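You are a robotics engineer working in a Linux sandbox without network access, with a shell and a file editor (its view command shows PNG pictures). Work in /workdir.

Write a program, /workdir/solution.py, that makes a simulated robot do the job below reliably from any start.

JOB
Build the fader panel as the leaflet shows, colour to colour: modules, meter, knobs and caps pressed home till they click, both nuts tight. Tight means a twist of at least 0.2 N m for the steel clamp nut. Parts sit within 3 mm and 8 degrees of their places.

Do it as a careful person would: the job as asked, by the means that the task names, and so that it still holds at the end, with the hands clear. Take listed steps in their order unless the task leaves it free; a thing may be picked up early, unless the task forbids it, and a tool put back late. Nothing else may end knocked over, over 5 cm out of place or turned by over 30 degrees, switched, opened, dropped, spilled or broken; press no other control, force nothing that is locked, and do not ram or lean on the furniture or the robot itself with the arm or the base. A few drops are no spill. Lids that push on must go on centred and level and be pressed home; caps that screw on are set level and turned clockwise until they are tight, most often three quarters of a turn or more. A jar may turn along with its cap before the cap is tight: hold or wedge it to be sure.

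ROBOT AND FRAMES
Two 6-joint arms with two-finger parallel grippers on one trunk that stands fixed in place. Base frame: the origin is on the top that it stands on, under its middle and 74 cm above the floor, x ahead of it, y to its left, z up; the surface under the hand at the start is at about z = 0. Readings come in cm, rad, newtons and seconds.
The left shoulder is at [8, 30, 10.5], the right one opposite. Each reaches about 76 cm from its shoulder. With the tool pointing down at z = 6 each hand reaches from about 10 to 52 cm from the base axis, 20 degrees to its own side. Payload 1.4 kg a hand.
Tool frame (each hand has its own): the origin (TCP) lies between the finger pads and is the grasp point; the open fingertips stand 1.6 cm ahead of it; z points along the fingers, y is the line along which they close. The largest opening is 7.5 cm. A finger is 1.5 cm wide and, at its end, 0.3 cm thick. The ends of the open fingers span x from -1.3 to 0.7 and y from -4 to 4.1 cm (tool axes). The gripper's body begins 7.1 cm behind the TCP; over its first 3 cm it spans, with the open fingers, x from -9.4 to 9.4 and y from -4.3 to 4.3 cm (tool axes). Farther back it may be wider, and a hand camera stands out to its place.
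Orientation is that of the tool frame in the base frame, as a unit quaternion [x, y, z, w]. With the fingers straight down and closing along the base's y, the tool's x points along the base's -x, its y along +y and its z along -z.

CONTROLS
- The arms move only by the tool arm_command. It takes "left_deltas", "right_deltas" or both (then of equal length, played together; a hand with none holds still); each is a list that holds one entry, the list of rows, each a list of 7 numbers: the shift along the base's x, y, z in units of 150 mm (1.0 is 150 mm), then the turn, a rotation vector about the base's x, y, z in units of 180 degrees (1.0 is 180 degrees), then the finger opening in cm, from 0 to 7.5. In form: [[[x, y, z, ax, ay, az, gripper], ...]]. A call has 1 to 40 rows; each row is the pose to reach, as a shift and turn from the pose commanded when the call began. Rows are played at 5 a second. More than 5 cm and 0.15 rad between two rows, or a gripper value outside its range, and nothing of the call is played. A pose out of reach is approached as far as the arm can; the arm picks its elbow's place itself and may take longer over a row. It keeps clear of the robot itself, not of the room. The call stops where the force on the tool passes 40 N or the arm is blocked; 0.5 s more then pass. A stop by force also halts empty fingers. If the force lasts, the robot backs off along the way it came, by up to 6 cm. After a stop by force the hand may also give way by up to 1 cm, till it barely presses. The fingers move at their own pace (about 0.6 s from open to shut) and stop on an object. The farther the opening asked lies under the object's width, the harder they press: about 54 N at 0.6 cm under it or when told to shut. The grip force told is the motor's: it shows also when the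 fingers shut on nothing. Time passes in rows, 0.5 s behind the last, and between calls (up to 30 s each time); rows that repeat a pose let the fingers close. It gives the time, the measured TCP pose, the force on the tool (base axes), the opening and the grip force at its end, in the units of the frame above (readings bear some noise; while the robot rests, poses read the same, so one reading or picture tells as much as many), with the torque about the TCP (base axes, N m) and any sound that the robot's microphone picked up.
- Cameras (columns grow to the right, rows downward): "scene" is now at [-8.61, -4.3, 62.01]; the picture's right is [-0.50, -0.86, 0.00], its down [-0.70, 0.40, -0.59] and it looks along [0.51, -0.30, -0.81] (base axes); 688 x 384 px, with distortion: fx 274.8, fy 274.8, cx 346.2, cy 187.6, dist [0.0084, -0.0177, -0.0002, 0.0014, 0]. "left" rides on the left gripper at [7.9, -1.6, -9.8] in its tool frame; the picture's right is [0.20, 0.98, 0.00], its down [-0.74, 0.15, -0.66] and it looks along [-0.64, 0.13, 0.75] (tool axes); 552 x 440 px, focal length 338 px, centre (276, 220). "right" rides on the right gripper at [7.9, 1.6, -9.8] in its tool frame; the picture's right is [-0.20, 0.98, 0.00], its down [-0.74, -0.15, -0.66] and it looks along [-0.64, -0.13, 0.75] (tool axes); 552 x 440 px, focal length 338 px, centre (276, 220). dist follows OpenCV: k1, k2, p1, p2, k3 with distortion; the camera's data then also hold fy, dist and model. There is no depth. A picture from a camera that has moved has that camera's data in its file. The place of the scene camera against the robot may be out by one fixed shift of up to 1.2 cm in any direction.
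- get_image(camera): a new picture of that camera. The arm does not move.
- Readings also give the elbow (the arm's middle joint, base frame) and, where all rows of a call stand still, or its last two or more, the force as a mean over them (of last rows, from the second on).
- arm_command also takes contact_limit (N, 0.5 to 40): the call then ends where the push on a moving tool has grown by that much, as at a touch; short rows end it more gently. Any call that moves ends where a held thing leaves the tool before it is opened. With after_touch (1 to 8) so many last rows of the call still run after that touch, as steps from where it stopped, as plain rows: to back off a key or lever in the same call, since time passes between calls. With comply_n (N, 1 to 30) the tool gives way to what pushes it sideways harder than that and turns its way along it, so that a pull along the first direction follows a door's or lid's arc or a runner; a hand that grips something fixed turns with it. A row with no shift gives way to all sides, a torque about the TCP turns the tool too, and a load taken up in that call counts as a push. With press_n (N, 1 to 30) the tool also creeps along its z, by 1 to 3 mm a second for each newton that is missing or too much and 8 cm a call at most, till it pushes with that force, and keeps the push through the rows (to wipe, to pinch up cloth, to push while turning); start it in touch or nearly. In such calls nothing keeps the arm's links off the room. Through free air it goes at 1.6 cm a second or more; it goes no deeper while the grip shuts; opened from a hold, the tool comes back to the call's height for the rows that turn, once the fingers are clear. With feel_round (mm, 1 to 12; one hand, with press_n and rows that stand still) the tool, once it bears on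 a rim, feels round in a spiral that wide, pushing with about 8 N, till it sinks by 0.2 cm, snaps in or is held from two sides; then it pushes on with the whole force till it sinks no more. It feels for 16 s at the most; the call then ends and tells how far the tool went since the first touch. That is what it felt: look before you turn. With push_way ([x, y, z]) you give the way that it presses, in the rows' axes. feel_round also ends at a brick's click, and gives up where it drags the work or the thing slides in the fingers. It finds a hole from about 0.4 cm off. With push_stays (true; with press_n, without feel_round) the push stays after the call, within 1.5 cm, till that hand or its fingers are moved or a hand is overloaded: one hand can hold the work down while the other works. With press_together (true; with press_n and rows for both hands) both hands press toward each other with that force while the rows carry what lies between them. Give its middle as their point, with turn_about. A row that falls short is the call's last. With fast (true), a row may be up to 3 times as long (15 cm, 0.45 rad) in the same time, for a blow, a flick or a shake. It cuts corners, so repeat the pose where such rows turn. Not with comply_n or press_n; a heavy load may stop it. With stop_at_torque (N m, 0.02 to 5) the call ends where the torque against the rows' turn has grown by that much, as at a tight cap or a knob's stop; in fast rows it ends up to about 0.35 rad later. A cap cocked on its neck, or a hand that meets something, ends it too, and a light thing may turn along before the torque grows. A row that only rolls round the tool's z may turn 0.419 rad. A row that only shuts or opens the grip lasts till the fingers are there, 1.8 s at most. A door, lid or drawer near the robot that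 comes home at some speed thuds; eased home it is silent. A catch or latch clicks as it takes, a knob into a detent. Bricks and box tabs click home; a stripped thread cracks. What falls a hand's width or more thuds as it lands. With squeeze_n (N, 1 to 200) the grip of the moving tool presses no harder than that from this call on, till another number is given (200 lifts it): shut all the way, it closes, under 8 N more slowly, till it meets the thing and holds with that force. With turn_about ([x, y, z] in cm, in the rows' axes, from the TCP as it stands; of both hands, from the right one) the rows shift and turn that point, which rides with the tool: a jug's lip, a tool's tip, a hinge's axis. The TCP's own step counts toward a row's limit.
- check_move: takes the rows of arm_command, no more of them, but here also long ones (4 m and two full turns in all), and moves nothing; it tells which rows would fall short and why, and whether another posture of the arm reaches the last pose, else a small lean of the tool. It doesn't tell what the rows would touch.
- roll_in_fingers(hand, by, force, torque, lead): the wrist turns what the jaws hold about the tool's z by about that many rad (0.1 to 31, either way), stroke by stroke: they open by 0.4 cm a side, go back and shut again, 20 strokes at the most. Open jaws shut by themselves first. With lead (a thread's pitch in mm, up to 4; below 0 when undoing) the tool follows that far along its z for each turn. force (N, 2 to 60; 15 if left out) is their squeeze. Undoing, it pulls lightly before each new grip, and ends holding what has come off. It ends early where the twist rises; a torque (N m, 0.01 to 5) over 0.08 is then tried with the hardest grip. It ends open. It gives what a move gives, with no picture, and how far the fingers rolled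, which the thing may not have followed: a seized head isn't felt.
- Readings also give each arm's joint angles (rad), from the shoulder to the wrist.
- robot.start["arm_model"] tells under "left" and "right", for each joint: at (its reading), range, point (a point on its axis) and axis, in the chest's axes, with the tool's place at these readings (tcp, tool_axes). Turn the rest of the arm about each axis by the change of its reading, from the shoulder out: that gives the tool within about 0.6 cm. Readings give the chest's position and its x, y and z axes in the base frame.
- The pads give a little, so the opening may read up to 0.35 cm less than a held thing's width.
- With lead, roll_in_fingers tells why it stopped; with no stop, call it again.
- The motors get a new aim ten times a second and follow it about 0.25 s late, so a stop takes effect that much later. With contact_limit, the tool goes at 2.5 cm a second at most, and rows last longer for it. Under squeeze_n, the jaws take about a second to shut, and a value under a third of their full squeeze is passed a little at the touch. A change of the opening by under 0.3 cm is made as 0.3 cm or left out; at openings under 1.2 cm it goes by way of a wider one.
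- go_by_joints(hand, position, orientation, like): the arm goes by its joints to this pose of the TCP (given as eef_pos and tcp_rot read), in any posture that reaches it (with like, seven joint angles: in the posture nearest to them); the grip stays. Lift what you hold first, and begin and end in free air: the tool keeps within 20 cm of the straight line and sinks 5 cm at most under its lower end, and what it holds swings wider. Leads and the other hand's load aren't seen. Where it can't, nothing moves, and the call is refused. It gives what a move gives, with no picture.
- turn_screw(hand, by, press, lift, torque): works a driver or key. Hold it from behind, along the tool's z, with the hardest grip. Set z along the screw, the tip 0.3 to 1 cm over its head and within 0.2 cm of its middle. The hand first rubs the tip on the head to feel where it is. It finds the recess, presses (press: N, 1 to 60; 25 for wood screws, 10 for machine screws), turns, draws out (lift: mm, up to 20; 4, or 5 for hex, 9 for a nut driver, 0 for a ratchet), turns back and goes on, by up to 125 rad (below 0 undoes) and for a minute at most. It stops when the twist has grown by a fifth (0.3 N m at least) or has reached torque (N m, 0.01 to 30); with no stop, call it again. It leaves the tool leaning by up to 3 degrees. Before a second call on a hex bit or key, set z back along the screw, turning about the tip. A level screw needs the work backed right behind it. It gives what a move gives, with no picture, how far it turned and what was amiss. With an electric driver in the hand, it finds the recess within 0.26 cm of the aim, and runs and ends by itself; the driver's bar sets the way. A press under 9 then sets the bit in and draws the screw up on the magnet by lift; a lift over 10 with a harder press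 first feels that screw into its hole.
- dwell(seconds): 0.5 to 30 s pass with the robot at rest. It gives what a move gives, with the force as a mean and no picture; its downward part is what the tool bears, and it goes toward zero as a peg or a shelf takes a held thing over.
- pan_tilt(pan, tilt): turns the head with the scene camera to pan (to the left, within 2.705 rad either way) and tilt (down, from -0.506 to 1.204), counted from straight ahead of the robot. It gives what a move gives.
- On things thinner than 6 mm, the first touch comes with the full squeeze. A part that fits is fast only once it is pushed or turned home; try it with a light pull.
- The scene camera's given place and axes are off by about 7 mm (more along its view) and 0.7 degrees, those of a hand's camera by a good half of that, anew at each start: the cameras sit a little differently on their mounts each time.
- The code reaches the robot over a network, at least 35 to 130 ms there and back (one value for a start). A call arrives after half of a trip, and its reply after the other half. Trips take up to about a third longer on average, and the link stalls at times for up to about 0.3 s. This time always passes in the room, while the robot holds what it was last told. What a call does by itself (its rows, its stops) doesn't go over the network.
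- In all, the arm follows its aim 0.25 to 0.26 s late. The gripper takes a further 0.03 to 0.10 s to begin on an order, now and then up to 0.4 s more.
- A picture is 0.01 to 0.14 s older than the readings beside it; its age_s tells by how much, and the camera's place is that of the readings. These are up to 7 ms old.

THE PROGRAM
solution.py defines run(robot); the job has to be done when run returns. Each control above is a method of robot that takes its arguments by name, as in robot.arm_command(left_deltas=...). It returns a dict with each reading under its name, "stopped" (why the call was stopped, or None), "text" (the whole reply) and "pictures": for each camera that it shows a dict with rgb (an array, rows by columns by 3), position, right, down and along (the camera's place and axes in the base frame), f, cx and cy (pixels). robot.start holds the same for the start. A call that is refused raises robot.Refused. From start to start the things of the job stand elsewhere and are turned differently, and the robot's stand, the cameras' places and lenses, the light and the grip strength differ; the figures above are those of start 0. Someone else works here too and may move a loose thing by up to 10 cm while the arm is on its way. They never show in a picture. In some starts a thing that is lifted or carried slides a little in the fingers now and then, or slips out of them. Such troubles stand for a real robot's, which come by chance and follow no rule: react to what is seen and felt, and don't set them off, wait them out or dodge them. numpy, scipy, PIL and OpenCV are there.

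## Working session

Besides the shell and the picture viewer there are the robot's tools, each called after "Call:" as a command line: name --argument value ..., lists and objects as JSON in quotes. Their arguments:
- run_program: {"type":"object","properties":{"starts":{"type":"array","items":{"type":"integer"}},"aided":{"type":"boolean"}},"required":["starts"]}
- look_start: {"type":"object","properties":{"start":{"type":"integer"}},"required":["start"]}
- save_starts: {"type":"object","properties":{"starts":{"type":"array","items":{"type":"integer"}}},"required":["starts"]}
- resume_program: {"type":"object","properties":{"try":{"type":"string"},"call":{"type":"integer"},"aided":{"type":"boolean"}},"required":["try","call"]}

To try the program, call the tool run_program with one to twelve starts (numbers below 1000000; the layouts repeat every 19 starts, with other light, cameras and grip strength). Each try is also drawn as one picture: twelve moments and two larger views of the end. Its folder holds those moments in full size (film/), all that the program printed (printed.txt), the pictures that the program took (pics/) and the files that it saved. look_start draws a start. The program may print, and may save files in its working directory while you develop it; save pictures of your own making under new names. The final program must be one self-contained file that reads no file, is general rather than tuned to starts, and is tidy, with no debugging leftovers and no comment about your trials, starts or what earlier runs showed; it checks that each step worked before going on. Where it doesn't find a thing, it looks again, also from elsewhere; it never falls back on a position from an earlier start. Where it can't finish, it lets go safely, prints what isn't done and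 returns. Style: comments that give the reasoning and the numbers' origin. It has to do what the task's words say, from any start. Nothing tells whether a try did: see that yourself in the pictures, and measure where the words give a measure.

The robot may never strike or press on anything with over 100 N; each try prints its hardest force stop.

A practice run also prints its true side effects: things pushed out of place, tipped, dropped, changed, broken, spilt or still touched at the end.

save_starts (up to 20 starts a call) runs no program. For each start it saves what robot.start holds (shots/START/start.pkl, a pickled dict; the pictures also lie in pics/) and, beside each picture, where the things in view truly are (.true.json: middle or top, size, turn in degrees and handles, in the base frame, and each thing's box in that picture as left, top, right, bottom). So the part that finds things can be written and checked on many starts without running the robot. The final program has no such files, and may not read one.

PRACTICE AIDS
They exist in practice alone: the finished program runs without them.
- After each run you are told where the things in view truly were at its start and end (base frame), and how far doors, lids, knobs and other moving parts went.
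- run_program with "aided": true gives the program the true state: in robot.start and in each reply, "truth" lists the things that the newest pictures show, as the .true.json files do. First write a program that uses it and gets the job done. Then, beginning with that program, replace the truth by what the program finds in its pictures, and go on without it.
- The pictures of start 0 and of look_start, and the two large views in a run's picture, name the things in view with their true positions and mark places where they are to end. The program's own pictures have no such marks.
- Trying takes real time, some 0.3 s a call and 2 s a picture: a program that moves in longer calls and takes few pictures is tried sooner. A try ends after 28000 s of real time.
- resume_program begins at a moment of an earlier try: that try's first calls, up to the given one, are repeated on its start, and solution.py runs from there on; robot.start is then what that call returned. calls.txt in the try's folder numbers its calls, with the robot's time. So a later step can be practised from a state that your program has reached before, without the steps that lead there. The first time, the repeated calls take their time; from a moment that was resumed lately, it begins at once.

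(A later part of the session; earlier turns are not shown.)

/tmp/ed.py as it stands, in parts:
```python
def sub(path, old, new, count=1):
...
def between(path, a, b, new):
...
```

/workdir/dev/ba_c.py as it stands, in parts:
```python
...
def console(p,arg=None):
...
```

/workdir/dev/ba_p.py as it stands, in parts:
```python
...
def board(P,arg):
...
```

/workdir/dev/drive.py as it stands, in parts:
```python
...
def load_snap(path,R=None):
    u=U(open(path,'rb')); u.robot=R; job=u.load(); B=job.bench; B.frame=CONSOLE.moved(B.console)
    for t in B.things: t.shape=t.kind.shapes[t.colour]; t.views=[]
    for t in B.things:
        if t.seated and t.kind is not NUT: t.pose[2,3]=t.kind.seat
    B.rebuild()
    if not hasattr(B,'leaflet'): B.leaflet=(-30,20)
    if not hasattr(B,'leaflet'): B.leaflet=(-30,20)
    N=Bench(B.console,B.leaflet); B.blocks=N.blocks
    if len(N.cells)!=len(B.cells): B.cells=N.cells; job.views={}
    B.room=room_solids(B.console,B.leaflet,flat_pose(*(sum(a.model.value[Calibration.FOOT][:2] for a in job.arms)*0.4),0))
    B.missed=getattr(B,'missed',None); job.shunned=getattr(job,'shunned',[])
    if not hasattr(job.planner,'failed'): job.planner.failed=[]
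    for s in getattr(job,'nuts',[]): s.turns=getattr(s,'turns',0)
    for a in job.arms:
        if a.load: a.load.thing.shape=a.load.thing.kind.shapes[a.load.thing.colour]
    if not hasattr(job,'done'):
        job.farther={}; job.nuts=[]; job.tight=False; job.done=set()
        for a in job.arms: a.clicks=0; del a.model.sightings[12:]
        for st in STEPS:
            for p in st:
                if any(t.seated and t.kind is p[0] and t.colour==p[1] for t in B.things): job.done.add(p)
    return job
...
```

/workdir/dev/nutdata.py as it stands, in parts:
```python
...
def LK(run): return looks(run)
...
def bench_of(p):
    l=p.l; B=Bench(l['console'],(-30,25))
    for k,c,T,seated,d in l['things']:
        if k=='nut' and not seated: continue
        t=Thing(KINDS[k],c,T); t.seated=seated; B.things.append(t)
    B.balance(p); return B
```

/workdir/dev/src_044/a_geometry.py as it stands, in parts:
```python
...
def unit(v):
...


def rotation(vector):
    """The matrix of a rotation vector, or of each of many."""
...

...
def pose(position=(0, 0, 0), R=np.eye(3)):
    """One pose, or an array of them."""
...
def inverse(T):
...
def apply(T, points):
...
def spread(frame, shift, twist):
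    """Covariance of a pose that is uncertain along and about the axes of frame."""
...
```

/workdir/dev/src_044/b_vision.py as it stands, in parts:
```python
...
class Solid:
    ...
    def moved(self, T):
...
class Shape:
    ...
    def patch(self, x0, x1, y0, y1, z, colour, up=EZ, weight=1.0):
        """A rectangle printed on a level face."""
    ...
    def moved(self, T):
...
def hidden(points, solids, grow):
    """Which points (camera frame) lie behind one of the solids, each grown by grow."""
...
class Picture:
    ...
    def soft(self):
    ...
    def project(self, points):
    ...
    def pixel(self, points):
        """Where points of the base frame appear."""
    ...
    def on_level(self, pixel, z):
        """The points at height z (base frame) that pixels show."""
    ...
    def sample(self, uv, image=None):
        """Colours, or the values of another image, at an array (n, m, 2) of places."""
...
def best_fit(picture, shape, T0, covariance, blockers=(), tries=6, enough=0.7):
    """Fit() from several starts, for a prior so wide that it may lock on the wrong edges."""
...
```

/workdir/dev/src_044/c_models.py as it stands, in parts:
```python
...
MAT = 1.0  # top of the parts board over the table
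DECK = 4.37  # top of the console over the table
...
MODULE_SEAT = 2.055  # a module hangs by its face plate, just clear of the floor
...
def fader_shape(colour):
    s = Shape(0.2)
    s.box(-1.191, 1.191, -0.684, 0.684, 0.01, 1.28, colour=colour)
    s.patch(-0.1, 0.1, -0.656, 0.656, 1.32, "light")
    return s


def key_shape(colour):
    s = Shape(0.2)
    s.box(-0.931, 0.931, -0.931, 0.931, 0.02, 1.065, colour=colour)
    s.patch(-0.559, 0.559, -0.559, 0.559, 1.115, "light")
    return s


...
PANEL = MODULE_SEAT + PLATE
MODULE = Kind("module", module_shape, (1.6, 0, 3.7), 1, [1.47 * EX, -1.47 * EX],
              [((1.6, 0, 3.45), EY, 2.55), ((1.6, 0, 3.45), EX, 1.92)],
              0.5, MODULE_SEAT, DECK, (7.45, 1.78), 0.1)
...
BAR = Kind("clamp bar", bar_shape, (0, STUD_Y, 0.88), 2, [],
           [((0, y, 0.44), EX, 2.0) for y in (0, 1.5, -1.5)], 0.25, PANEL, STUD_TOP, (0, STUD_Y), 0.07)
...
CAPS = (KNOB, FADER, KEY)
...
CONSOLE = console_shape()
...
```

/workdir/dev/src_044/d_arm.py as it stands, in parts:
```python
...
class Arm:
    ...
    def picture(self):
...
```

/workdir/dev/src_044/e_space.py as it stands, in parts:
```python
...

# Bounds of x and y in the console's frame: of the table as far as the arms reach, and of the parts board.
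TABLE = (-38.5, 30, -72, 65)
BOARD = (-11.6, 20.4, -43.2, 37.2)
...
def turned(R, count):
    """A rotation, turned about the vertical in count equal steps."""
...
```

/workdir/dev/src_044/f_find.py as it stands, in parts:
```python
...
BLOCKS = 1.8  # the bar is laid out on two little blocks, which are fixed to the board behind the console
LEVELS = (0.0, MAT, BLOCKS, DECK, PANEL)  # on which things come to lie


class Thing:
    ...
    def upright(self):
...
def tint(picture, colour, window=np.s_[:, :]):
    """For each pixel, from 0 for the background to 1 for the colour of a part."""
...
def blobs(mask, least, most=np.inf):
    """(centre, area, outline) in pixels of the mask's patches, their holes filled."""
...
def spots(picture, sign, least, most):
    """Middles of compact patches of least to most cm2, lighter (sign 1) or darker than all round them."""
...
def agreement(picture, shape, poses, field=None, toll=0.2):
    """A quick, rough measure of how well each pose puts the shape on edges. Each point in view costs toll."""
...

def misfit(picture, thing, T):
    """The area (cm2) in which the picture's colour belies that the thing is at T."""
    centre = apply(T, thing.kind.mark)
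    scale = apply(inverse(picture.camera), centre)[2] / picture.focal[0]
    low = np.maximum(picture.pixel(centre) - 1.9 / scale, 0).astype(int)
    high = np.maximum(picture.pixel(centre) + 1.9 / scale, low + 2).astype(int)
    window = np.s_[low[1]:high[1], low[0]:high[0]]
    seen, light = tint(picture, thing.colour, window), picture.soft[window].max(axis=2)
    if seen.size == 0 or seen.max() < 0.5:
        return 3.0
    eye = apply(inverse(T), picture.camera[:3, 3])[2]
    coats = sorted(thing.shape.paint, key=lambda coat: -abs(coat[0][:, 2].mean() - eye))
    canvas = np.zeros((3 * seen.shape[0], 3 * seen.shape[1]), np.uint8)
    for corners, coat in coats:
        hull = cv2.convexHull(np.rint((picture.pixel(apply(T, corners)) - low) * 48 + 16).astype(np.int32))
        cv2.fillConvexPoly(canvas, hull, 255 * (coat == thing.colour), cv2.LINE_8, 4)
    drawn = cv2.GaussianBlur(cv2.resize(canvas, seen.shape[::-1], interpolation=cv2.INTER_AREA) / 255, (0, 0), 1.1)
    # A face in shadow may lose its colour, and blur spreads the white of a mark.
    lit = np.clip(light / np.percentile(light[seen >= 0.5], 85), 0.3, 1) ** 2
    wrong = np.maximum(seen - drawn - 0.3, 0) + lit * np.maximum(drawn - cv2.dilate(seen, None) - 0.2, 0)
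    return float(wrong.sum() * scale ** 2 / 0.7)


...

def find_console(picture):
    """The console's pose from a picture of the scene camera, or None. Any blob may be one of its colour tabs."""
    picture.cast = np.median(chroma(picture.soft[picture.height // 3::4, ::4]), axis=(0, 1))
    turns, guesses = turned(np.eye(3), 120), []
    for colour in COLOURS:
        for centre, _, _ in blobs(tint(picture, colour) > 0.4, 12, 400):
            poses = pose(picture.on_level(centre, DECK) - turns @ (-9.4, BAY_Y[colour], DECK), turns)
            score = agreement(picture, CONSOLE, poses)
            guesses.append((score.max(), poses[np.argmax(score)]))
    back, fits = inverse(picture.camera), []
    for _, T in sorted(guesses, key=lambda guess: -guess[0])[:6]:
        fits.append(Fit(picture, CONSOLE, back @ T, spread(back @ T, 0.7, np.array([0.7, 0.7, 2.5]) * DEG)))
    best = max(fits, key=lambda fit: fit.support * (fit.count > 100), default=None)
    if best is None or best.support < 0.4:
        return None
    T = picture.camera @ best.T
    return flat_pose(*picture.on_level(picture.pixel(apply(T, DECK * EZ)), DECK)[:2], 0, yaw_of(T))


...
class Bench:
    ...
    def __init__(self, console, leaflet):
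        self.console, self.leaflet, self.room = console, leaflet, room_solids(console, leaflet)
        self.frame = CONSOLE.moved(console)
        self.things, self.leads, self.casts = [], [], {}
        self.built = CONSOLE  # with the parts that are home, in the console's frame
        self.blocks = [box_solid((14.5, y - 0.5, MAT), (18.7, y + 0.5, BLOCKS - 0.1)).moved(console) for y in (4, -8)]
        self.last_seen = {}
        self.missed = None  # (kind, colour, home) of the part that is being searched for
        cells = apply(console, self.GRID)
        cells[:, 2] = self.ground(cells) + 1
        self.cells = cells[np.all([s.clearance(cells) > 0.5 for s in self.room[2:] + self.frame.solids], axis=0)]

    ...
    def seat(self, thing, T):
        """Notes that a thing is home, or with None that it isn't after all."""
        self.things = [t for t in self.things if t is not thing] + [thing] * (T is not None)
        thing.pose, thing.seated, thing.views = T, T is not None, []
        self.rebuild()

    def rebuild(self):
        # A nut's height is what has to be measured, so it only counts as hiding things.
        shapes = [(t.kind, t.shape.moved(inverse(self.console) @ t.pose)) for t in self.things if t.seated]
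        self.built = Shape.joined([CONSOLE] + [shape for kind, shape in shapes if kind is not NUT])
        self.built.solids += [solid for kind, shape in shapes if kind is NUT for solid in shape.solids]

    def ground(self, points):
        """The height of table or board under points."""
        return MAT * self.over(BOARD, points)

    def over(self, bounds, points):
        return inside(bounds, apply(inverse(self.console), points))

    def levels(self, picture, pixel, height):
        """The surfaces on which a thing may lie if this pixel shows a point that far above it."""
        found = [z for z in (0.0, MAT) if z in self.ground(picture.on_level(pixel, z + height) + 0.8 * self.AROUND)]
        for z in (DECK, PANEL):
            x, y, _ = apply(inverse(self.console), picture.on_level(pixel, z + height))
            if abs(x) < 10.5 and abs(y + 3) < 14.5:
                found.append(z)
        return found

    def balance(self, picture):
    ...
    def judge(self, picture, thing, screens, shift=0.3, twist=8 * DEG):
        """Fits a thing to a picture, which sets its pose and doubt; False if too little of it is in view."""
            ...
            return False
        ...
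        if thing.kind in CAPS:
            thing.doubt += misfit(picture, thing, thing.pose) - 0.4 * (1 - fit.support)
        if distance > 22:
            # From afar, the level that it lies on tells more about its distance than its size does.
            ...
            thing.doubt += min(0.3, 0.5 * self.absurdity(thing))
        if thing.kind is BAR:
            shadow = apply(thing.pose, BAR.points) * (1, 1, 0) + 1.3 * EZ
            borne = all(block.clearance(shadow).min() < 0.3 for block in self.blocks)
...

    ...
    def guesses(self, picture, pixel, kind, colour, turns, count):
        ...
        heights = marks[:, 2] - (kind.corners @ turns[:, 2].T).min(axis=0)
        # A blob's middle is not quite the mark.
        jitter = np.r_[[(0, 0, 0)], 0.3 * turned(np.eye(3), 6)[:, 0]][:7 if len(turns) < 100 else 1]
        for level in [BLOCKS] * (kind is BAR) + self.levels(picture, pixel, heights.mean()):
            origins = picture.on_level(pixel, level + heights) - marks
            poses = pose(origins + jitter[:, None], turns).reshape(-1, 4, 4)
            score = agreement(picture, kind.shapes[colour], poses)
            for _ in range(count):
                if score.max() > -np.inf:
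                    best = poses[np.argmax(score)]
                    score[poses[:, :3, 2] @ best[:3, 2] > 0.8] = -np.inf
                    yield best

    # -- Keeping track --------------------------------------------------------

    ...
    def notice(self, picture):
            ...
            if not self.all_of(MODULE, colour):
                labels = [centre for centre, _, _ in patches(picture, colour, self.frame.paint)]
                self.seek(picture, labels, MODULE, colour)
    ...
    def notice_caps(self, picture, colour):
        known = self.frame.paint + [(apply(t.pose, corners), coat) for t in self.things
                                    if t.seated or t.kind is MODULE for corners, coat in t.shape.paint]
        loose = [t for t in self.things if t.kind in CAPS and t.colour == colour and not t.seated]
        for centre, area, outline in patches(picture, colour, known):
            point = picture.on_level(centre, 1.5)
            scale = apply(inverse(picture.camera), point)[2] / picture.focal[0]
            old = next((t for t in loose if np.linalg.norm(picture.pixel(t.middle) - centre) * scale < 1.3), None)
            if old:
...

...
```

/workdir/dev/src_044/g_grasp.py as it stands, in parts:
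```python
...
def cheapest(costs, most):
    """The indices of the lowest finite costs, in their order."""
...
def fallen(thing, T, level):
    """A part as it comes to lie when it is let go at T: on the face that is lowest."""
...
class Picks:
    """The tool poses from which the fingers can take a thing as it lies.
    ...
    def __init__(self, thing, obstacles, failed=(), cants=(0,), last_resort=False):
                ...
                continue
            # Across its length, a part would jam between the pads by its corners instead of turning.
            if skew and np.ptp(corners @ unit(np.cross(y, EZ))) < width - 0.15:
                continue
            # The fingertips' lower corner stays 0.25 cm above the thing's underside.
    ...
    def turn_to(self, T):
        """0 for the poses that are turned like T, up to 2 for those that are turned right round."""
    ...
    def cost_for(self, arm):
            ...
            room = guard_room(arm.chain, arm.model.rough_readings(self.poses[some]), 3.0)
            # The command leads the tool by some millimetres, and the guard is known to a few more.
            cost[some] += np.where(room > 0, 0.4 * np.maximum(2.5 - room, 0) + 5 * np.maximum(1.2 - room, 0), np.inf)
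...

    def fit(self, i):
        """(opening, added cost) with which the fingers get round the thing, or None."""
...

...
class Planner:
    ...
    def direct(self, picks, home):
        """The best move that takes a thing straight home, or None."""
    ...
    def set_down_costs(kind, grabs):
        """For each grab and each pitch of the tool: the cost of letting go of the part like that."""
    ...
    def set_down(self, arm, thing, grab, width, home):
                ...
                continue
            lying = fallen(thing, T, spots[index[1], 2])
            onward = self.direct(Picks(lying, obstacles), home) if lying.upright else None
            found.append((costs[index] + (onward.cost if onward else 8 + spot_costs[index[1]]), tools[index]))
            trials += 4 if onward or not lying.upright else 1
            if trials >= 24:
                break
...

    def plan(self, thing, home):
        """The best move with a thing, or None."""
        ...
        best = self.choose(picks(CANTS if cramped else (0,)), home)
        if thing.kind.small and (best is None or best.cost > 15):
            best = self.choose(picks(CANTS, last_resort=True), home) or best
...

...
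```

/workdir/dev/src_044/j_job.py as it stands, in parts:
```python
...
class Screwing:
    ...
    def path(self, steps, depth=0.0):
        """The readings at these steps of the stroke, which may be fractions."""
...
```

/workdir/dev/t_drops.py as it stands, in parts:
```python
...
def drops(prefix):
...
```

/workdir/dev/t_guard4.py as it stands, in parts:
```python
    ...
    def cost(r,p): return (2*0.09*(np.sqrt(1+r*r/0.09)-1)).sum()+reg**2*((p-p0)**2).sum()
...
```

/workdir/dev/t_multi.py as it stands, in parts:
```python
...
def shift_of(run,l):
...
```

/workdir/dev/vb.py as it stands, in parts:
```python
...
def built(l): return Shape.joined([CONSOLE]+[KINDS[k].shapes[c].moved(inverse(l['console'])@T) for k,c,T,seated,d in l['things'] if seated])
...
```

```bash
cd /workdir/dev; cat > t_slot.py <<'E'
from nutdata import *
from t_multi import shift_of
tiles=[]
for run,kind,colour,xyz,yaw,ns in (('044_start1',FADER,'blue',(29.2,-14.6,5.4),85,(1241,1244,1247,1255)),):
    L=LK(run)
    for n in ns:
        l=L[n]; p=picture(run,n,l); S=shift_of(run,l); R=S[:3,:3]@rotation((yaw+90)*DEG*EZ)@rotation(OVER)
        mid=apply(S,np.array(xyz)); T=pose(mid-R@kind.middle,R); back=inverse(p.camera)
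        f=best_fit(p,kind.shapes[colour],back@T,spread(back@pose(mid),0.15,3*DEG)); T=p.camera@f.T
        g=np.stack(np.meshgrid(np.arange(-1.5,1.5,.01),np.arange(-1,1,.01)),-1); P=np.dstack([g,0*g[...,0]])
        im=p.sample(p.pixel(apply(T,P.reshape(-1,3))).reshape(*g.shape),p.rgb)
        grey=im.sum(2).astype(float); m=grey[50:150,60:240]<0.55*np.median(grey[50:150,60:240])
        ys,xs=np.nonzero(m); print(n,round(f.support,2),np.percentile(xs,[1,99])/100-0.9,np.percentile(ys,[1,99])/100-0.5)
E
python t_slot.py
```

```text
1241 0.89 [-0.42  0.4 ] [-0.13  0.21]
1244 0.92 [-0.39  0.41] [-0.16  0.17]
1247 0.74 [-0.35  0.42] [-0.17  0.18]
1255 0.79 [-0.4   0.41] [-0.14  0.12]
```

```bash
cd /workdir/dev; cat > /tmp/e1.py <<'E'
import sys; sys.path.insert(0,'/workdir/dev')
from ed import *
C='/workdir/src/c_models.py'; F='/workdir/src/f_find.py'; G='/workdir/src/g_grasp.py'
sub(C,'''    s.patch(-0.1, 0.1, -0.656, 0.656, 1.32, "light")
''','''    s.patch(-0.1, 0.1, -0.656, 0.656, 1.32, "light")
    s.patch(-0.41, 0.41, -0.175, 0.175, 0, "dark", -EZ)
''')
sub(C,'''    s.patch(-0.559, 0.559, -0.559, 0.559, 1.115, "light")
''','''    s.patch(-0.559, 0.559, -0.559, 0.559, 1.115, "light")
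    s.patch(-0.27, 0.27, -0.27, 0.27, 0, "dark", -EZ)
''')
sub(F,'''LEVELS = (0.0, MAT, BLOCKS, DECK, PANEL)  # on which things come to lie
''','''TOPS = (PANEL + 0.88, MODULE_SEAT + 4.05)  # of the bar when it is home, and of the labels and the meter
LEVELS = (0.0, MAT, BLOCKS, DECK, PANEL) + TOPS  # on which things come to lie
''')
between(F,'def misfit(picture, thing, T):','def find_console','''def painted(picture, coats):
    """1 where one of these coats of paint, each given by its corners, may appear."""
    mask = np.zeros(picture.rgb.shape[:2], np.uint8)
    margin = 0.25 * np.array(list(itertools.product((-1, 1), repeat=3)))
    for corners in coats:
        local = apply(inverse(picture.camera), (corners[:, None] + margin).reshape(-1, 3))
        if local[:, 2].min() > 2:
            cv2.fillConvexPoly(mask, cv2.convexHull(picture.project(local).astype(np.int32)), 1)
    return mask


def misfit(picture, thing, coats, screens):
    """The area (cm2) in which the picture's colour belies a thing's pose.

    coats are what else is known to have that colour, and screens may hide some of the thing.
    """
    T = thing.pose
    centre = apply(T, thing.kind.mark)
    scale = apply(inverse(picture.camera), centre)[2] / picture.focal[0]
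    low = np.maximum(picture.pixel(centre) - 1.9 / scale, 0).astype(int)
    high = np.maximum(picture.pixel(centre) + 1.9 / scale, low + 2).astype(int)
    window = np.s_[low[1]:high[1], low[0]:high[0]]
    seen, light = tint(picture, thing.colour, window), picture.soft[window].max(axis=2)
    if seen.size == 0 or seen.max() < 0.5:
        return 3.0
    eye = apply(inverse(T), picture.camera[:3, 3])[2]
    canvas = np.zeros((3 * seen.shape[0], 3 * seen.shape[1]), np.uint8)
    for corners, coat in sorted(thing.shape.paint, key=lambda coat: -abs(coat[0][:, 2].mean() - eye)):
        hull = cv2.convexHull(np.rint((picture.pixel(apply(T, corners)) - low) * 48 + 16).astype(np.int32))
        cv2.fillConvexPoly(canvas, hull, 255 * (coat == thing.colour), cv2.LINE_8, 4)
    drawn = cv2.GaussianBlur(cv2.resize(canvas, seen.shape[::-1], interpolation=cv2.INTER_AREA) / 255, (0, 0), 1.1)
    extra = np.maximum(seen - drawn - 0.3, 0) * (1 - painted(picture, coats)[window])
    # A face in shadow may lose its colour, and blur spreads the white of a mark.
    lit = np.clip(light / np.percentile(light[seen >= 0.5], 85), 0.3, 1) ** 2
    lacking = lit * np.maximum(drawn - cv2.dilate(seen, None) - 0.2, 0)
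    pixels = np.argwhere(lacking > 0.05)
    points = apply(inverse(picture.camera), picture.on_level(pixels[:, ::-1] + low, centre[2]))
    lacking[tuple(pixels[hidden(points, screens, 0.1)].T)] = 0
    return float((extra + lacking).sum() * scale ** 2 / 0.7)


def patches(picture, colour, coats):
    """Blobs of a colour, less the known coats of it."""
    mask = (tint(picture, colour) > 0.5) * (1 - painted(picture, coats))
    # The white line across a fader cap must not cut its blob in two.
    size = 2 * int(0.17 * picture.focal[0] / picture.camera[2, 3]) + 5
    mask = cv2.morphologyEx(cv2.morphologyEx(mask, cv2.MORPH_OPEN, np.ones((2, 2))), cv2.MORPH_CLOSE,
                            cv2.getStructuringElement(cv2.MORPH_ELLIPSE, (size, size)))
    return blobs(mask, 15)


''')
sub(F,'''        self.built = CONSOLE  # with the parts that are home, in the console's frame
''','''        self.rebuild()
''')
sub(F,'''    def rebuild(self):
''','''    def rebuild(self):
        """Gathers the console and the parts that are home: built in its own frame, standing in the base frame."""
''')
sub(F,'''for solid in shape.solids]

    def ground''','''for solid in shape.solids]
        self.standing = [solid.moved(self.console) for solid in self.built.solids]

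    def clearance(self, points):
        """Each point's distance from the console and what is home in it."""
        return np.min([solid.clearance(points) for solid in self.standing], axis=0)

    def coats(self, colour):
        """The corners of all that has this colour and is no loose cap."""
        paint = self.frame.paint + [(apply(t.pose, corners), coat) for t in self.things
                                    if t.seated or t.kind is MODULE for corners, coat in t.shape.paint]
        return [corners for corners, coat in paint if coat == colour]

    def ground''')
sub(F,'''        for z in (DECK, PANEL):
            x, y, _ = apply(inverse(self.console), picture.on_level(pixel, z + height))
            if abs(x) < 10.5 and abs(y + 3) < 14.5:
                found.append(z)
        return found
''','''        for z in (DECK, PANEL) + TOPS:
            point = picture.on_level(pixel, z + height)
            if self.over(CONSOLE_TOP, point) and (z not in TOPS or self.clearance(point - (height + 0.5) * EZ) < 0.4):
                found.append(z)
        return found
''')
sub('/workdir/src/e_space.py','''# Bounds of x and y in the console's frame: of the table as far as the arms reach, and of the parts board.
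''','''# Bounds of x and y in the console's frame: of the table as far as the arms reach, the parts board and the console.
''')
sub('/workdir/src/e_space.py','''CLOTH = ''','''CONSOLE_TOP = (-10.5, 10.5, -17.5, 11.5)
CLOTH = ''')
sub(F,'''            thing.doubt += misfit(picture, thing, thing.pose) - 0.4 * (1 - fit.support)
''','''            thing.doubt += (misfit(picture, thing, self.coats(thing.colour), screens * (thing.level >= DECK))
                            - 0.4 * (1 - fit.support))
''')
sub(F,'''        if thing.kind is BAR:
            shadow''','''        thing.doubt += np.clip(-0.3 - self.clearance(apply(thing.pose, thing.kind.points)).min(), 0, 0.4)
        if thing.kind is BAR:
            shadow''')
between(F,'''        # A blob's middle is not quite the mark.
''','''            for _ in range(count):''','''        for level in [BLOCKS] * (kind is BAR) + self.levels(picture, pixel, heights.mean()):
            # A blob's middle is not quite the mark, least of all beside a label of its own colour.
            rings = (0.3, 0.6, 0.9) if kind in CAPS and level >= DECK else (0.3,)
            jitter = np.concatenate([np.zeros((1, 3))] + [r * turned(np.eye(3), round(20 * r))[:, 0] for r in rings])
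            jitter = jitter if len(turns) < 100 else jitter[:1 + 6 * (len(rings) > 1)]
            origins = picture.on_level(pixel, level + heights) - marks
            poses = pose(origins + jitter[:, None], turns).reshape(-1, 4, 4)
            score = agreement(picture, kind.shapes[colour], poses)
            if kind.small:
                score[self.clearance(poses[:, :3] @ (*kind.middle, 1)) < 0.3] = -np.inf
''')
sub(F,'''patches(picture, colour, self.frame.paint)''','''patches(picture, colour, self.coats(colour))''')
between(F,'''        known = self.frame.paint + [(apply(t.pose, corners), coat) for t in self.things
                                    if t.seated or t.kind is MODULE for corners, coat in t.shape.paint]
        loose = [''','''            scale = apply(inverse(picture.camera), point)[2] / picture.focal[0]
            old =''','''        loose = [t for t in self.things if t.kind in CAPS and t.colour == colour and not t.seated]
        for centre, area, outline in patches(picture, colour, self.coats(colour)):
            point = picture.on_level(centre, PANEL + 0.6)
            point = point if self.over(CONSOLE_TOP, point) else picture.on_level(centre, 1.5)
''')

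# planner
sub(G,'''            # Across its length, a part would jam between the pads by its corners instead of turning.
            if skew and np.ptp(corners @ unit(np.cross(y, EZ))) < width - 0.15:
''','''            # With a diagonal near the way they close, a part would jam between the pads instead of turning.
            if skew and np.arctan2(np.ptp(corners @ unit(np.cross(y, EZ))), width) - abs(skew) < 28 * DEG:
''')
between(G,'''            # The command leads the tool by some''','''    def fit(self, i):''','''            # The command leads the tool by some millimetres, and the guard is known to a centimetre.
            tight = 0.4 * np.maximum(2.5 - room, 0) + 5 * np.maximum(1.5 - room, 0)
            cost[some] += np.where(room > 0, tight * (1 + len(self.failed) / 2), np.inf)
        # A plan should stay the same when it is made anew on the way, but not when it has failed.
        failures = sum(np.exp(-self.turn_to(move.pick) / 0.1) * (1 if move.arm is arm else 0.5) for move in self.failed)
        return cost + 0.25 * np.sqrt(self.turn_to(arm.tool)) + failures * (1 + failures)

''')
between(G,'''            lying = fallen(thing, T, spots[index[1], 2])
''','''            if trials >= 24:''','''            onward = self.outlook(Picks(fallen(thing, T, spots[index[1], 2]), obstacles), home)
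            found.append((costs[index] + min(onward, 12 + spot_costs[index[1]]), tools[index]))
            trials += 4 if onward < 8 else 1
''')
sub(G,'''    def plan(self, thing, home):''','''    def outlook(self, picks, home):
        """The cost of a thing's next move if it lies like that: home, or else one turn nearer to upright."""
        if picks.thing.upright:
            move = self.direct(picks, home)
            return move.cost if move else np.inf
        costs = (np.min([picks.cost_for(arm) for arm in self.arms], axis=0)
                 + self.set_down_costs(picks.thing.kind, picks.grabs).min(axis=1, initial=np.inf))
        return next((3.5 + costs[i] for i, in cheapest(costs, 30) if picks.fit(i)), np.inf)

    def plan(self, thing, home):''')
sub(G,'''(best is None or best.cost > 15):''','''(best is None or best.cost > 15 or cramped and best.cost > 5):''')
E
python /tmp/e1.py; sed -i 's/    B.rebuild()$/    B.rebuild()/' drive.py
cat > t_rep2.py <<'E'
import subprocess,sys
from t_drops import drops
for d in drops('044'):
    t=d['truth'] and d['truth'][0]; name=d['name'].split(' ',1) if d['name'].split()[0] in('red','green','blue','yellow') else [None,d['name']]
    if t and t[0][2]>4 and d['run'][-1]!='5' and not d['run'].endswith('11') and (len(sys.argv)<2 or sys.argv[1] in d['name']):
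        print('==',d['run'],d['name'],t[0],t[1]['yaw'],t[1]['tilt'],flush=True)
        subprocess.run(['python','t_replay.py',d['run'],str(d['n']),str(min(d['grip'] or d['end'],d['n']+45)),name[1]]+[name[0]]*bool(name[0]))
E
sed -i 's/    if l is None: pass//' nutdata.py; sed -i 's/    B.balance(p); return B/    B.rebuild(); B.balance(p); return B/' nutdata.py; python t_rep2.py 2>&1 | cut -c1-170
```

```text
== 044_start1 blue module [34.4, -0.4, 5.1] -89.0 28
193 1.6s  leads 2
196 0.7s [33.8  0.6  5.1] tilt  28 yaw  -90 d0.24 sure v1*17 leads 2
199 0.2s [33.9  0.4  5.1] tilt  28 yaw  -90 d0.18 sure v1*17 leads 2
leads [[38, 0], [27, 0]]
== 044_start1 meter [37.5, -27.7, 6.2] -100.0 0
301 1.7s  leads 0
314 0.4s [ 36.7 -26.8   6.1] tilt   0 yaw   40 d0.18 sure v1*22 leads 3
317 0.1s [ 36.7 -26.8   6.2] tilt   0 yaw   -9 d0.19 sure v1*18 leads 3
leads []
== 044_start1 clamp bar [38.5, -14.3, 5.4] 42.0 17
359 2.2s  leads 1
374 0.6s [ 38.1 -13.    5.5] tilt  21 yaw   10 d0.17 sure v1*23 leads 0
377 0.1s [ 38.  -13.2   5.3] tilt  17 yaw   -5 d0.15 sure v1*22 leads 0
380 0.1s [ 37.7 -13.3   5.3] tilt  18 yaw   -7 d0.12 sure v1*21 leads 0
382 0.1s [ 37.6 -13.2   5.2] tilt  18 yaw   -7 d0.11 sure v1*22 leads 0
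385 0.2s [ 37.8 -13.4   5.3] tilt  17 yaw   -1 d0.07 sure v1*28 leads 0
388 0.1s [ 37.8 -13.4   5.4] tilt  17 yaw   -2 d0.03 sure v1*22 leads 0
391 0.1s [ 37.9 -13.4   5.6] tilt  17 yaw   -2 d0.11 sure v1*21 leads 0
394 0.1s [ 37.8 -13.3   5.3] tilt  18 yaw   -5 d0.16 sure v1*25 leads 0
leads []
== 044_start1 yellow fader cap [34.5, -14.6, 5.5] -22.0 101
Traceback (most recent call last):
  File "/workdir/dev/t_replay.py", line 16, in <module>
    t0=time.time(); B.notice(p)
                    ~~~~~~~~^^^
  File "/workdir/src/f_find.py", line 460, in notice
    self.seek_at_home(picture, *self.missed)
    ~~~~~~~~~~~~~~~~~^^^^^^^^^^^^^^^^^^^^^^^
  File "/workdir/src/f_find.py", line 545, in seek_at_home
    if self.judge(picture, thing, self.screens(picture), 0.1, 2 * DEG) and thing.doubt < kind.limit:
       ~~~~~~~~~~^^^^^^^^^^^^^^^^^^^^^^^^^^^^^^^^^^^^^^^^^^^^^^^^^^^^^
  File "/workdir/src/f_find.py", line 364, in judge
    thing.doubt += (misfit(picture, thing, self.coats(thing.colour), screens * (thing.level >= DECK))
                                                                     ~~~~~~~~^~~~~~~~~~~~~~~~~~~~~~~
TypeError: can't multiply sequence by non-int of type 'numpy.bool'
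== 044_start1 blue fader cap [29.2, -14.6, 5.4] 85.0 180
Traceback (most recent call last):
  File "/workdir/dev/t_replay.py", line 16, in <module>
    t0=time.time(); B.notice(p)
                    ~~~~~~~~^^^
  File "/workdir/src/f_find.py", line 460, in notice
    self.seek_at_home(picture, *self.missed)
    ~~~~~~~~~~~~~~~~~^^^^^^^^^^^^^^^^^^^^^^^
  File "/workdir/src/f_find.py", line 545, in seek_at_home
    if self.judge(picture, thing, self.screens(picture), 0.1, 2 * DEG) and thing.doubt < kind.limit:
       ~~~~~~~~~~^^^^^^^^^^^^^^^^^^^^^^^^^^^^^^^^^^^^^^^^^^^^^^^^^^^^^
  File "/workdir/src/f_find.py", line 364, in judge
    thing.doubt += (misfit(picture, thing, self.coats(thing.colour), screens * (thing.level >= DECK))
                                                                     ~~~~~~~~^~~~~~~~~~~~~~~~~~~~~~~
TypeError: can't multiply sequence by non-int of type 'numpy.bool'
== 044_start1 green fader cap [27.6, -22.6, 5.3] 175.0 170
Traceback (most recent call last):
  File "/workdir/dev/t_replay.py", line 16, in <module>
    t0=time.time(); B.notice(p)
                    ~~~~~~~~^^^
  File "/workdir/src/f_find.py", line 460, in notice
    self.seek_at_home(picture, *self.missed)
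    ~~~~~~~~~~~~~~~~~^^^^^^^^^^^^^^^^^^^^^^^
  File "/workdir/src/f_find.py", line 545, in seek_at_home
    if self.judge(picture, thing, self.screens(picture), 0.1, 2 * DEG) and thing.doubt < kind.limit:
       ~~~~~~~~~~^^^^^^^^^^^^^^^^^^^^^^^^^^^^^^^^^^^^^^^^^^^^^^^^^^^^^
  File "/workdir/src/f_find.py", line 364, in judge
    thing.doubt += (misfit(picture, thing, self.coats(thing.colour), screens * (thing.level >= DECK))
                                                                     ~~~~~~~~^~~~~~~~~~~~~~~~~~~~~~~
TypeError: can't multiply sequence by non-int of type 'numpy.bool'
== 044_start10 yellow module [29.5, -10.4, 5.6] 100.0 160
166 0.4s  leads 0
leads [[32, -12]]
== 044_start10 red keycap [18.3, -2.2, 5.6] 91.0 0
Traceback (most recent call last):
  File "/workdir/dev/t_replay.py", line 16, in <module>
    t0=time.time(); B.notice(p)
                    ~~~~~~~~^^^
  File "/workdir/src/f_find.py", line 460, in notice
    self.seek_at_home(picture, *self.missed)
    ~~~~~~~~~~~~~~~~~^^^^^^^^^^^^^^^^^^^^^^^
  File "/workdir/src/f_find.py", line 545, in seek_at_home
    if self.judge(picture, thing, self.screens(picture), 0.1, 2 * DEG) and thing.doubt < kind.limit:
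       ~~~~~~~~~~^^^^^^^^^^^^^^^^^^^^^^^^^^^^^^^^^^^^^^^^^^^^^^^^^^^^^
  File "/workdir/src/f_find.py", line 364, in judge
    thing.doubt += (misfit(picture, thing, self.coats(thing.colour), screens * (thing.level >= DECK))
                                                                     ~~~~~~~~^~~~~~~~~~~~~~~~~~~~~~~
TypeError: can't multiply sequence by non-int of type 'numpy.bool'
== 044_start3 yellow module [35.3, -36.9, 6.5] -84.0 0
145 1.2s  leads 4
154 0.7s [ 34.4 -37.5   6.4] tilt   0 yaw  -54 d0.17 sure v1*32 leads 3
158 1.0s [ 34.4 -37.4   6.5] tilt   0 yaw   38 d0.19 sure v1*17 leads 3
leads []
== 044_start3 red knob [32.2, -33.1, 5.2] -5.0 90
Traceback (most recent call last):
  File "/workdir/dev/t_replay.py", line 16, in <module>
    t0=time.time(); B.notice(p)
                    ~~~~~~~~^^^
  File "/workdir/src/f_find.py", line 460, in notice
    self.seek_at_home(picture, *self.missed)
    ~~~~~~~~~~~~~~~~~^^^^^^^^^^^^^^^^^^^^^^^
  File "/workdir/src/f_find.py", line 545, in seek_at_home
    if self.judge(picture, thing, self.screens(picture), 0.1, 2 * DEG) and thing.doubt < kind.limit:
       ~~~~~~~~~~^^^^^^^^^^^^^^^^^^^^^^^^^^^^^^^^^^^^^^^^^^^^^^^^^^^^^
  File "/workdir/src/f_find.py", line 364, in judge
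    thing.doubt += (misfit(picture, thing, self.coats(thing.colour), screens * (thing.level >= DECK))
                                                                     ~~~~~~~~^~~~~~~~~~~~~~~~~~~~~~~
TypeError: can't multiply sequence by non-int of type 'numpy.bool'
== 044_start3 yellow knob [36.7, -18.3, 6.3] -20.0 29
Traceback (most recent call last):
  File "/workdir/dev/t_replay.py", line 16, in <module>
    t0=time.time(); B.notice(p)
                    ~~~~~~~~^^^
  File "/workdir/src/f_find.py", line 460, in notice
    self.seek_at_home(picture, *self.missed)
    ~~~~~~~~~~~~~~~~~^^^^^^^^^^^^^^^^^^^^^^^
  File "/workdir/src/f_find.py", line 545, in seek_at_home
    if self.judge(picture, thing, self.screens(picture), 0.1, 2 * DEG) and thing.doubt < kind.limit:
       ~~~~~~~~~~^^^^^^^^^^^^^^^^^^^^^^^^^^^^^^^^^^^^^^^^^^^^^^^^^^^^^
  File "/workdir/src/f_find.py", line 364, in judge
    thing.doubt += (misfit(picture, thing, self.coats(thing.colour), screens * (thing.level >= DECK))
                                                                     ~~~~~~~~^~~~~~~~~~~~~~~~~~~~~~~
TypeError: can't multiply sequence by non-int of type 'numpy.bool'
== 044_start3 yellow fader cap [30.8, -22.1, 6.9] 76.0 0
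821 1.0s  leads 0
Traceback (most recent call last):
  File "/workdir/dev/t_replay.py", line 16, in <module>
    t0=time.time(); B.notice(p)
                    ~~~~~~~~^^^
  File "/workdir/src/f_find.py", line 460, in notice
    self.seek_at_home(picture, *self.missed)
    ~~~~~~~~~~~~~~~~~^^^^^^^^^^^^^^^^^^^^^^^
  File "/workdir/src/f_find.py", line 545, in seek_at_home
    if self.judge(picture, thing, self.screens(picture), 0.1, 2 * DEG) and thing.doubt < kind.limit:
       ~~~~~~~~~~^^^^^^^^^^^^^^^^^^^^^^^^^^^^^^^^^^^^^^^^^^^^^^^^^^^^^
  File "/workdir/src/f_find.py", line 364, in judge
    thing.doubt += (misfit(picture, thing, self.coats(thing.colour), screens * (thing.level >= DECK))
                                                                     ~~~~~~~~^~~~~~~~~~~~~~~~~~~~~~~
TypeError: can't multiply sequence by non-int of type 'numpy.bool'
== 044_start3 red keycap [49.0, -0.6, 7.0] -33.0 87
1141 0.7s [51.8 -4.2  0.5] tilt 180 yaw  -24 d0.51 ? v1*23 leads 0
1144 1.0s [51.7 -4.1  0.6] tilt 180 yaw  -72 d0.43 ? v2*17 leads 0
1149 1.0s [51.8 -4.2  0.5] tilt 180 yaw   13 d0.42 sure v3*25 leads 0
1154 1.1s [51.7 -4.2  0.6] tilt 180 yaw  -26 d0.45 sure v3*17 leads 0
1157 1.0s [51.6 -4.1  0.6] tilt 180 yaw  -43 d0.40 sure v3*17 leads 0
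leads []
== 044_start6 yellow knob [35.7, -9.9, 5.5] 58.0 87
Traceback (most recent call last):
  File "/workdir/dev/t_replay.py", line 16, in <module>
    t0=time.time(); B.notice(p)
                    ~~~~~~~~^^^
  File "/workdir/src/f_find.py", line 460, in notice
    self.seek_at_home(picture, *self.missed)
    ~~~~~~~~~~~~~~~~~^^^^^^^^^^^^^^^^^^^^^^^
  File "/workdir/src/f_find.py", line 545, in seek_at_home
    if self.judge(picture, thing, self.screens(picture), 0.1, 2 * DEG) and thing.doubt < kind.limit:
       ~~~~~~~~~~^^^^^^^^^^^^^^^^^^^^^^^^^^^^^^^^^^^^^^^^^^^^^^^^^^^^^
  File "/workdir/src/f_find.py", line 364, in judge
    thing.doubt += (misfit(picture, thing, self.coats(thing.colour), screens * (thing.level >= DECK))
                                                                     ~~~~~~~~^~~~~~~~~~~~~~~~~~~~~~~
TypeError: can't multiply sequence by non-int of type 'numpy.bool'
== 044_start6 blue fader cap [29.3, -15.8, 5.4] 0.0 90
Traceback (most recent call last):
  File "/workdir/dev/t_replay.py", line 16, in <module>
    t0=time.time(); B.notice(p)
                    ~~~~~~~~^^^
  File "/workdir/src/f_find.py", line 460, in notice
    self.seek_at_home(picture, *self.missed)
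    ~~~~~~~~~~~~~~~~~^^^^^^^^^^^^^^^^^^^^^^^
  File "/workdir/src/f_find.py", line 545, in seek_at_home
    if self.judge(picture, thing, self.screens(picture), 0.1, 2 * DEG) and thing.doubt < kind.limit:
       ~~~~~~~~~~^^^^^^^^^^^^^^^^^^^^^^^^^^^^^^^^^^^^^^^^^^^^^^^^^^^^^
  File "/workdir/src/f_find.py", line 364, in judge
    thing.doubt += (misfit(picture, thing, self.coats(thing.colour), screens * (thing.level >= DECK))
                                                                     ~~~~~~~~^~~~~~~~~~~~~~~~~~~~~~~
TypeError: can't multiply sequence by non-int of type 'numpy.bool'
== 044_start6 green fader cap [26.5, -23.3, 5.1] 90.0 180
Traceback (most recent call last):
  File "/workdir/dev/t_replay.py", line 16, in <module>
    t0=time.time(); B.notice(p)
                    ~~~~~~~~^^^
  File "/workdir/src/f_find.py", line 460, in notice
    self.seek_at_home(picture, *self.missed)
    ~~~~~~~~~~~~~~~~~^^^^^^^^^^^^^^^^^^^^^^^
  File "/workdir/src/f_find.py", line 545, in seek_at_home
    if self.judge(picture, thing, self.screens(picture), 0.1, 2 * DEG) and thing.doubt < kind.limit:
       ~~~~~~~~~~^^^^^^^^^^^^^^^^^^^^^^^^^^^^^^^^^^^^^^^^^^^^^^^^^^^^^
  File "/workdir/src/f_find.py", line 364, in judge
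    thing.doubt += (misfit(picture, thing, self.coats(thing.colour), screens * (thing.level >= DECK))
                                                                     ~~~~~~~~^~~~~~~~~~~~~~~~~~~~~~~
TypeError: can't multiply sequence by non-int of type 'numpy.bool'
```

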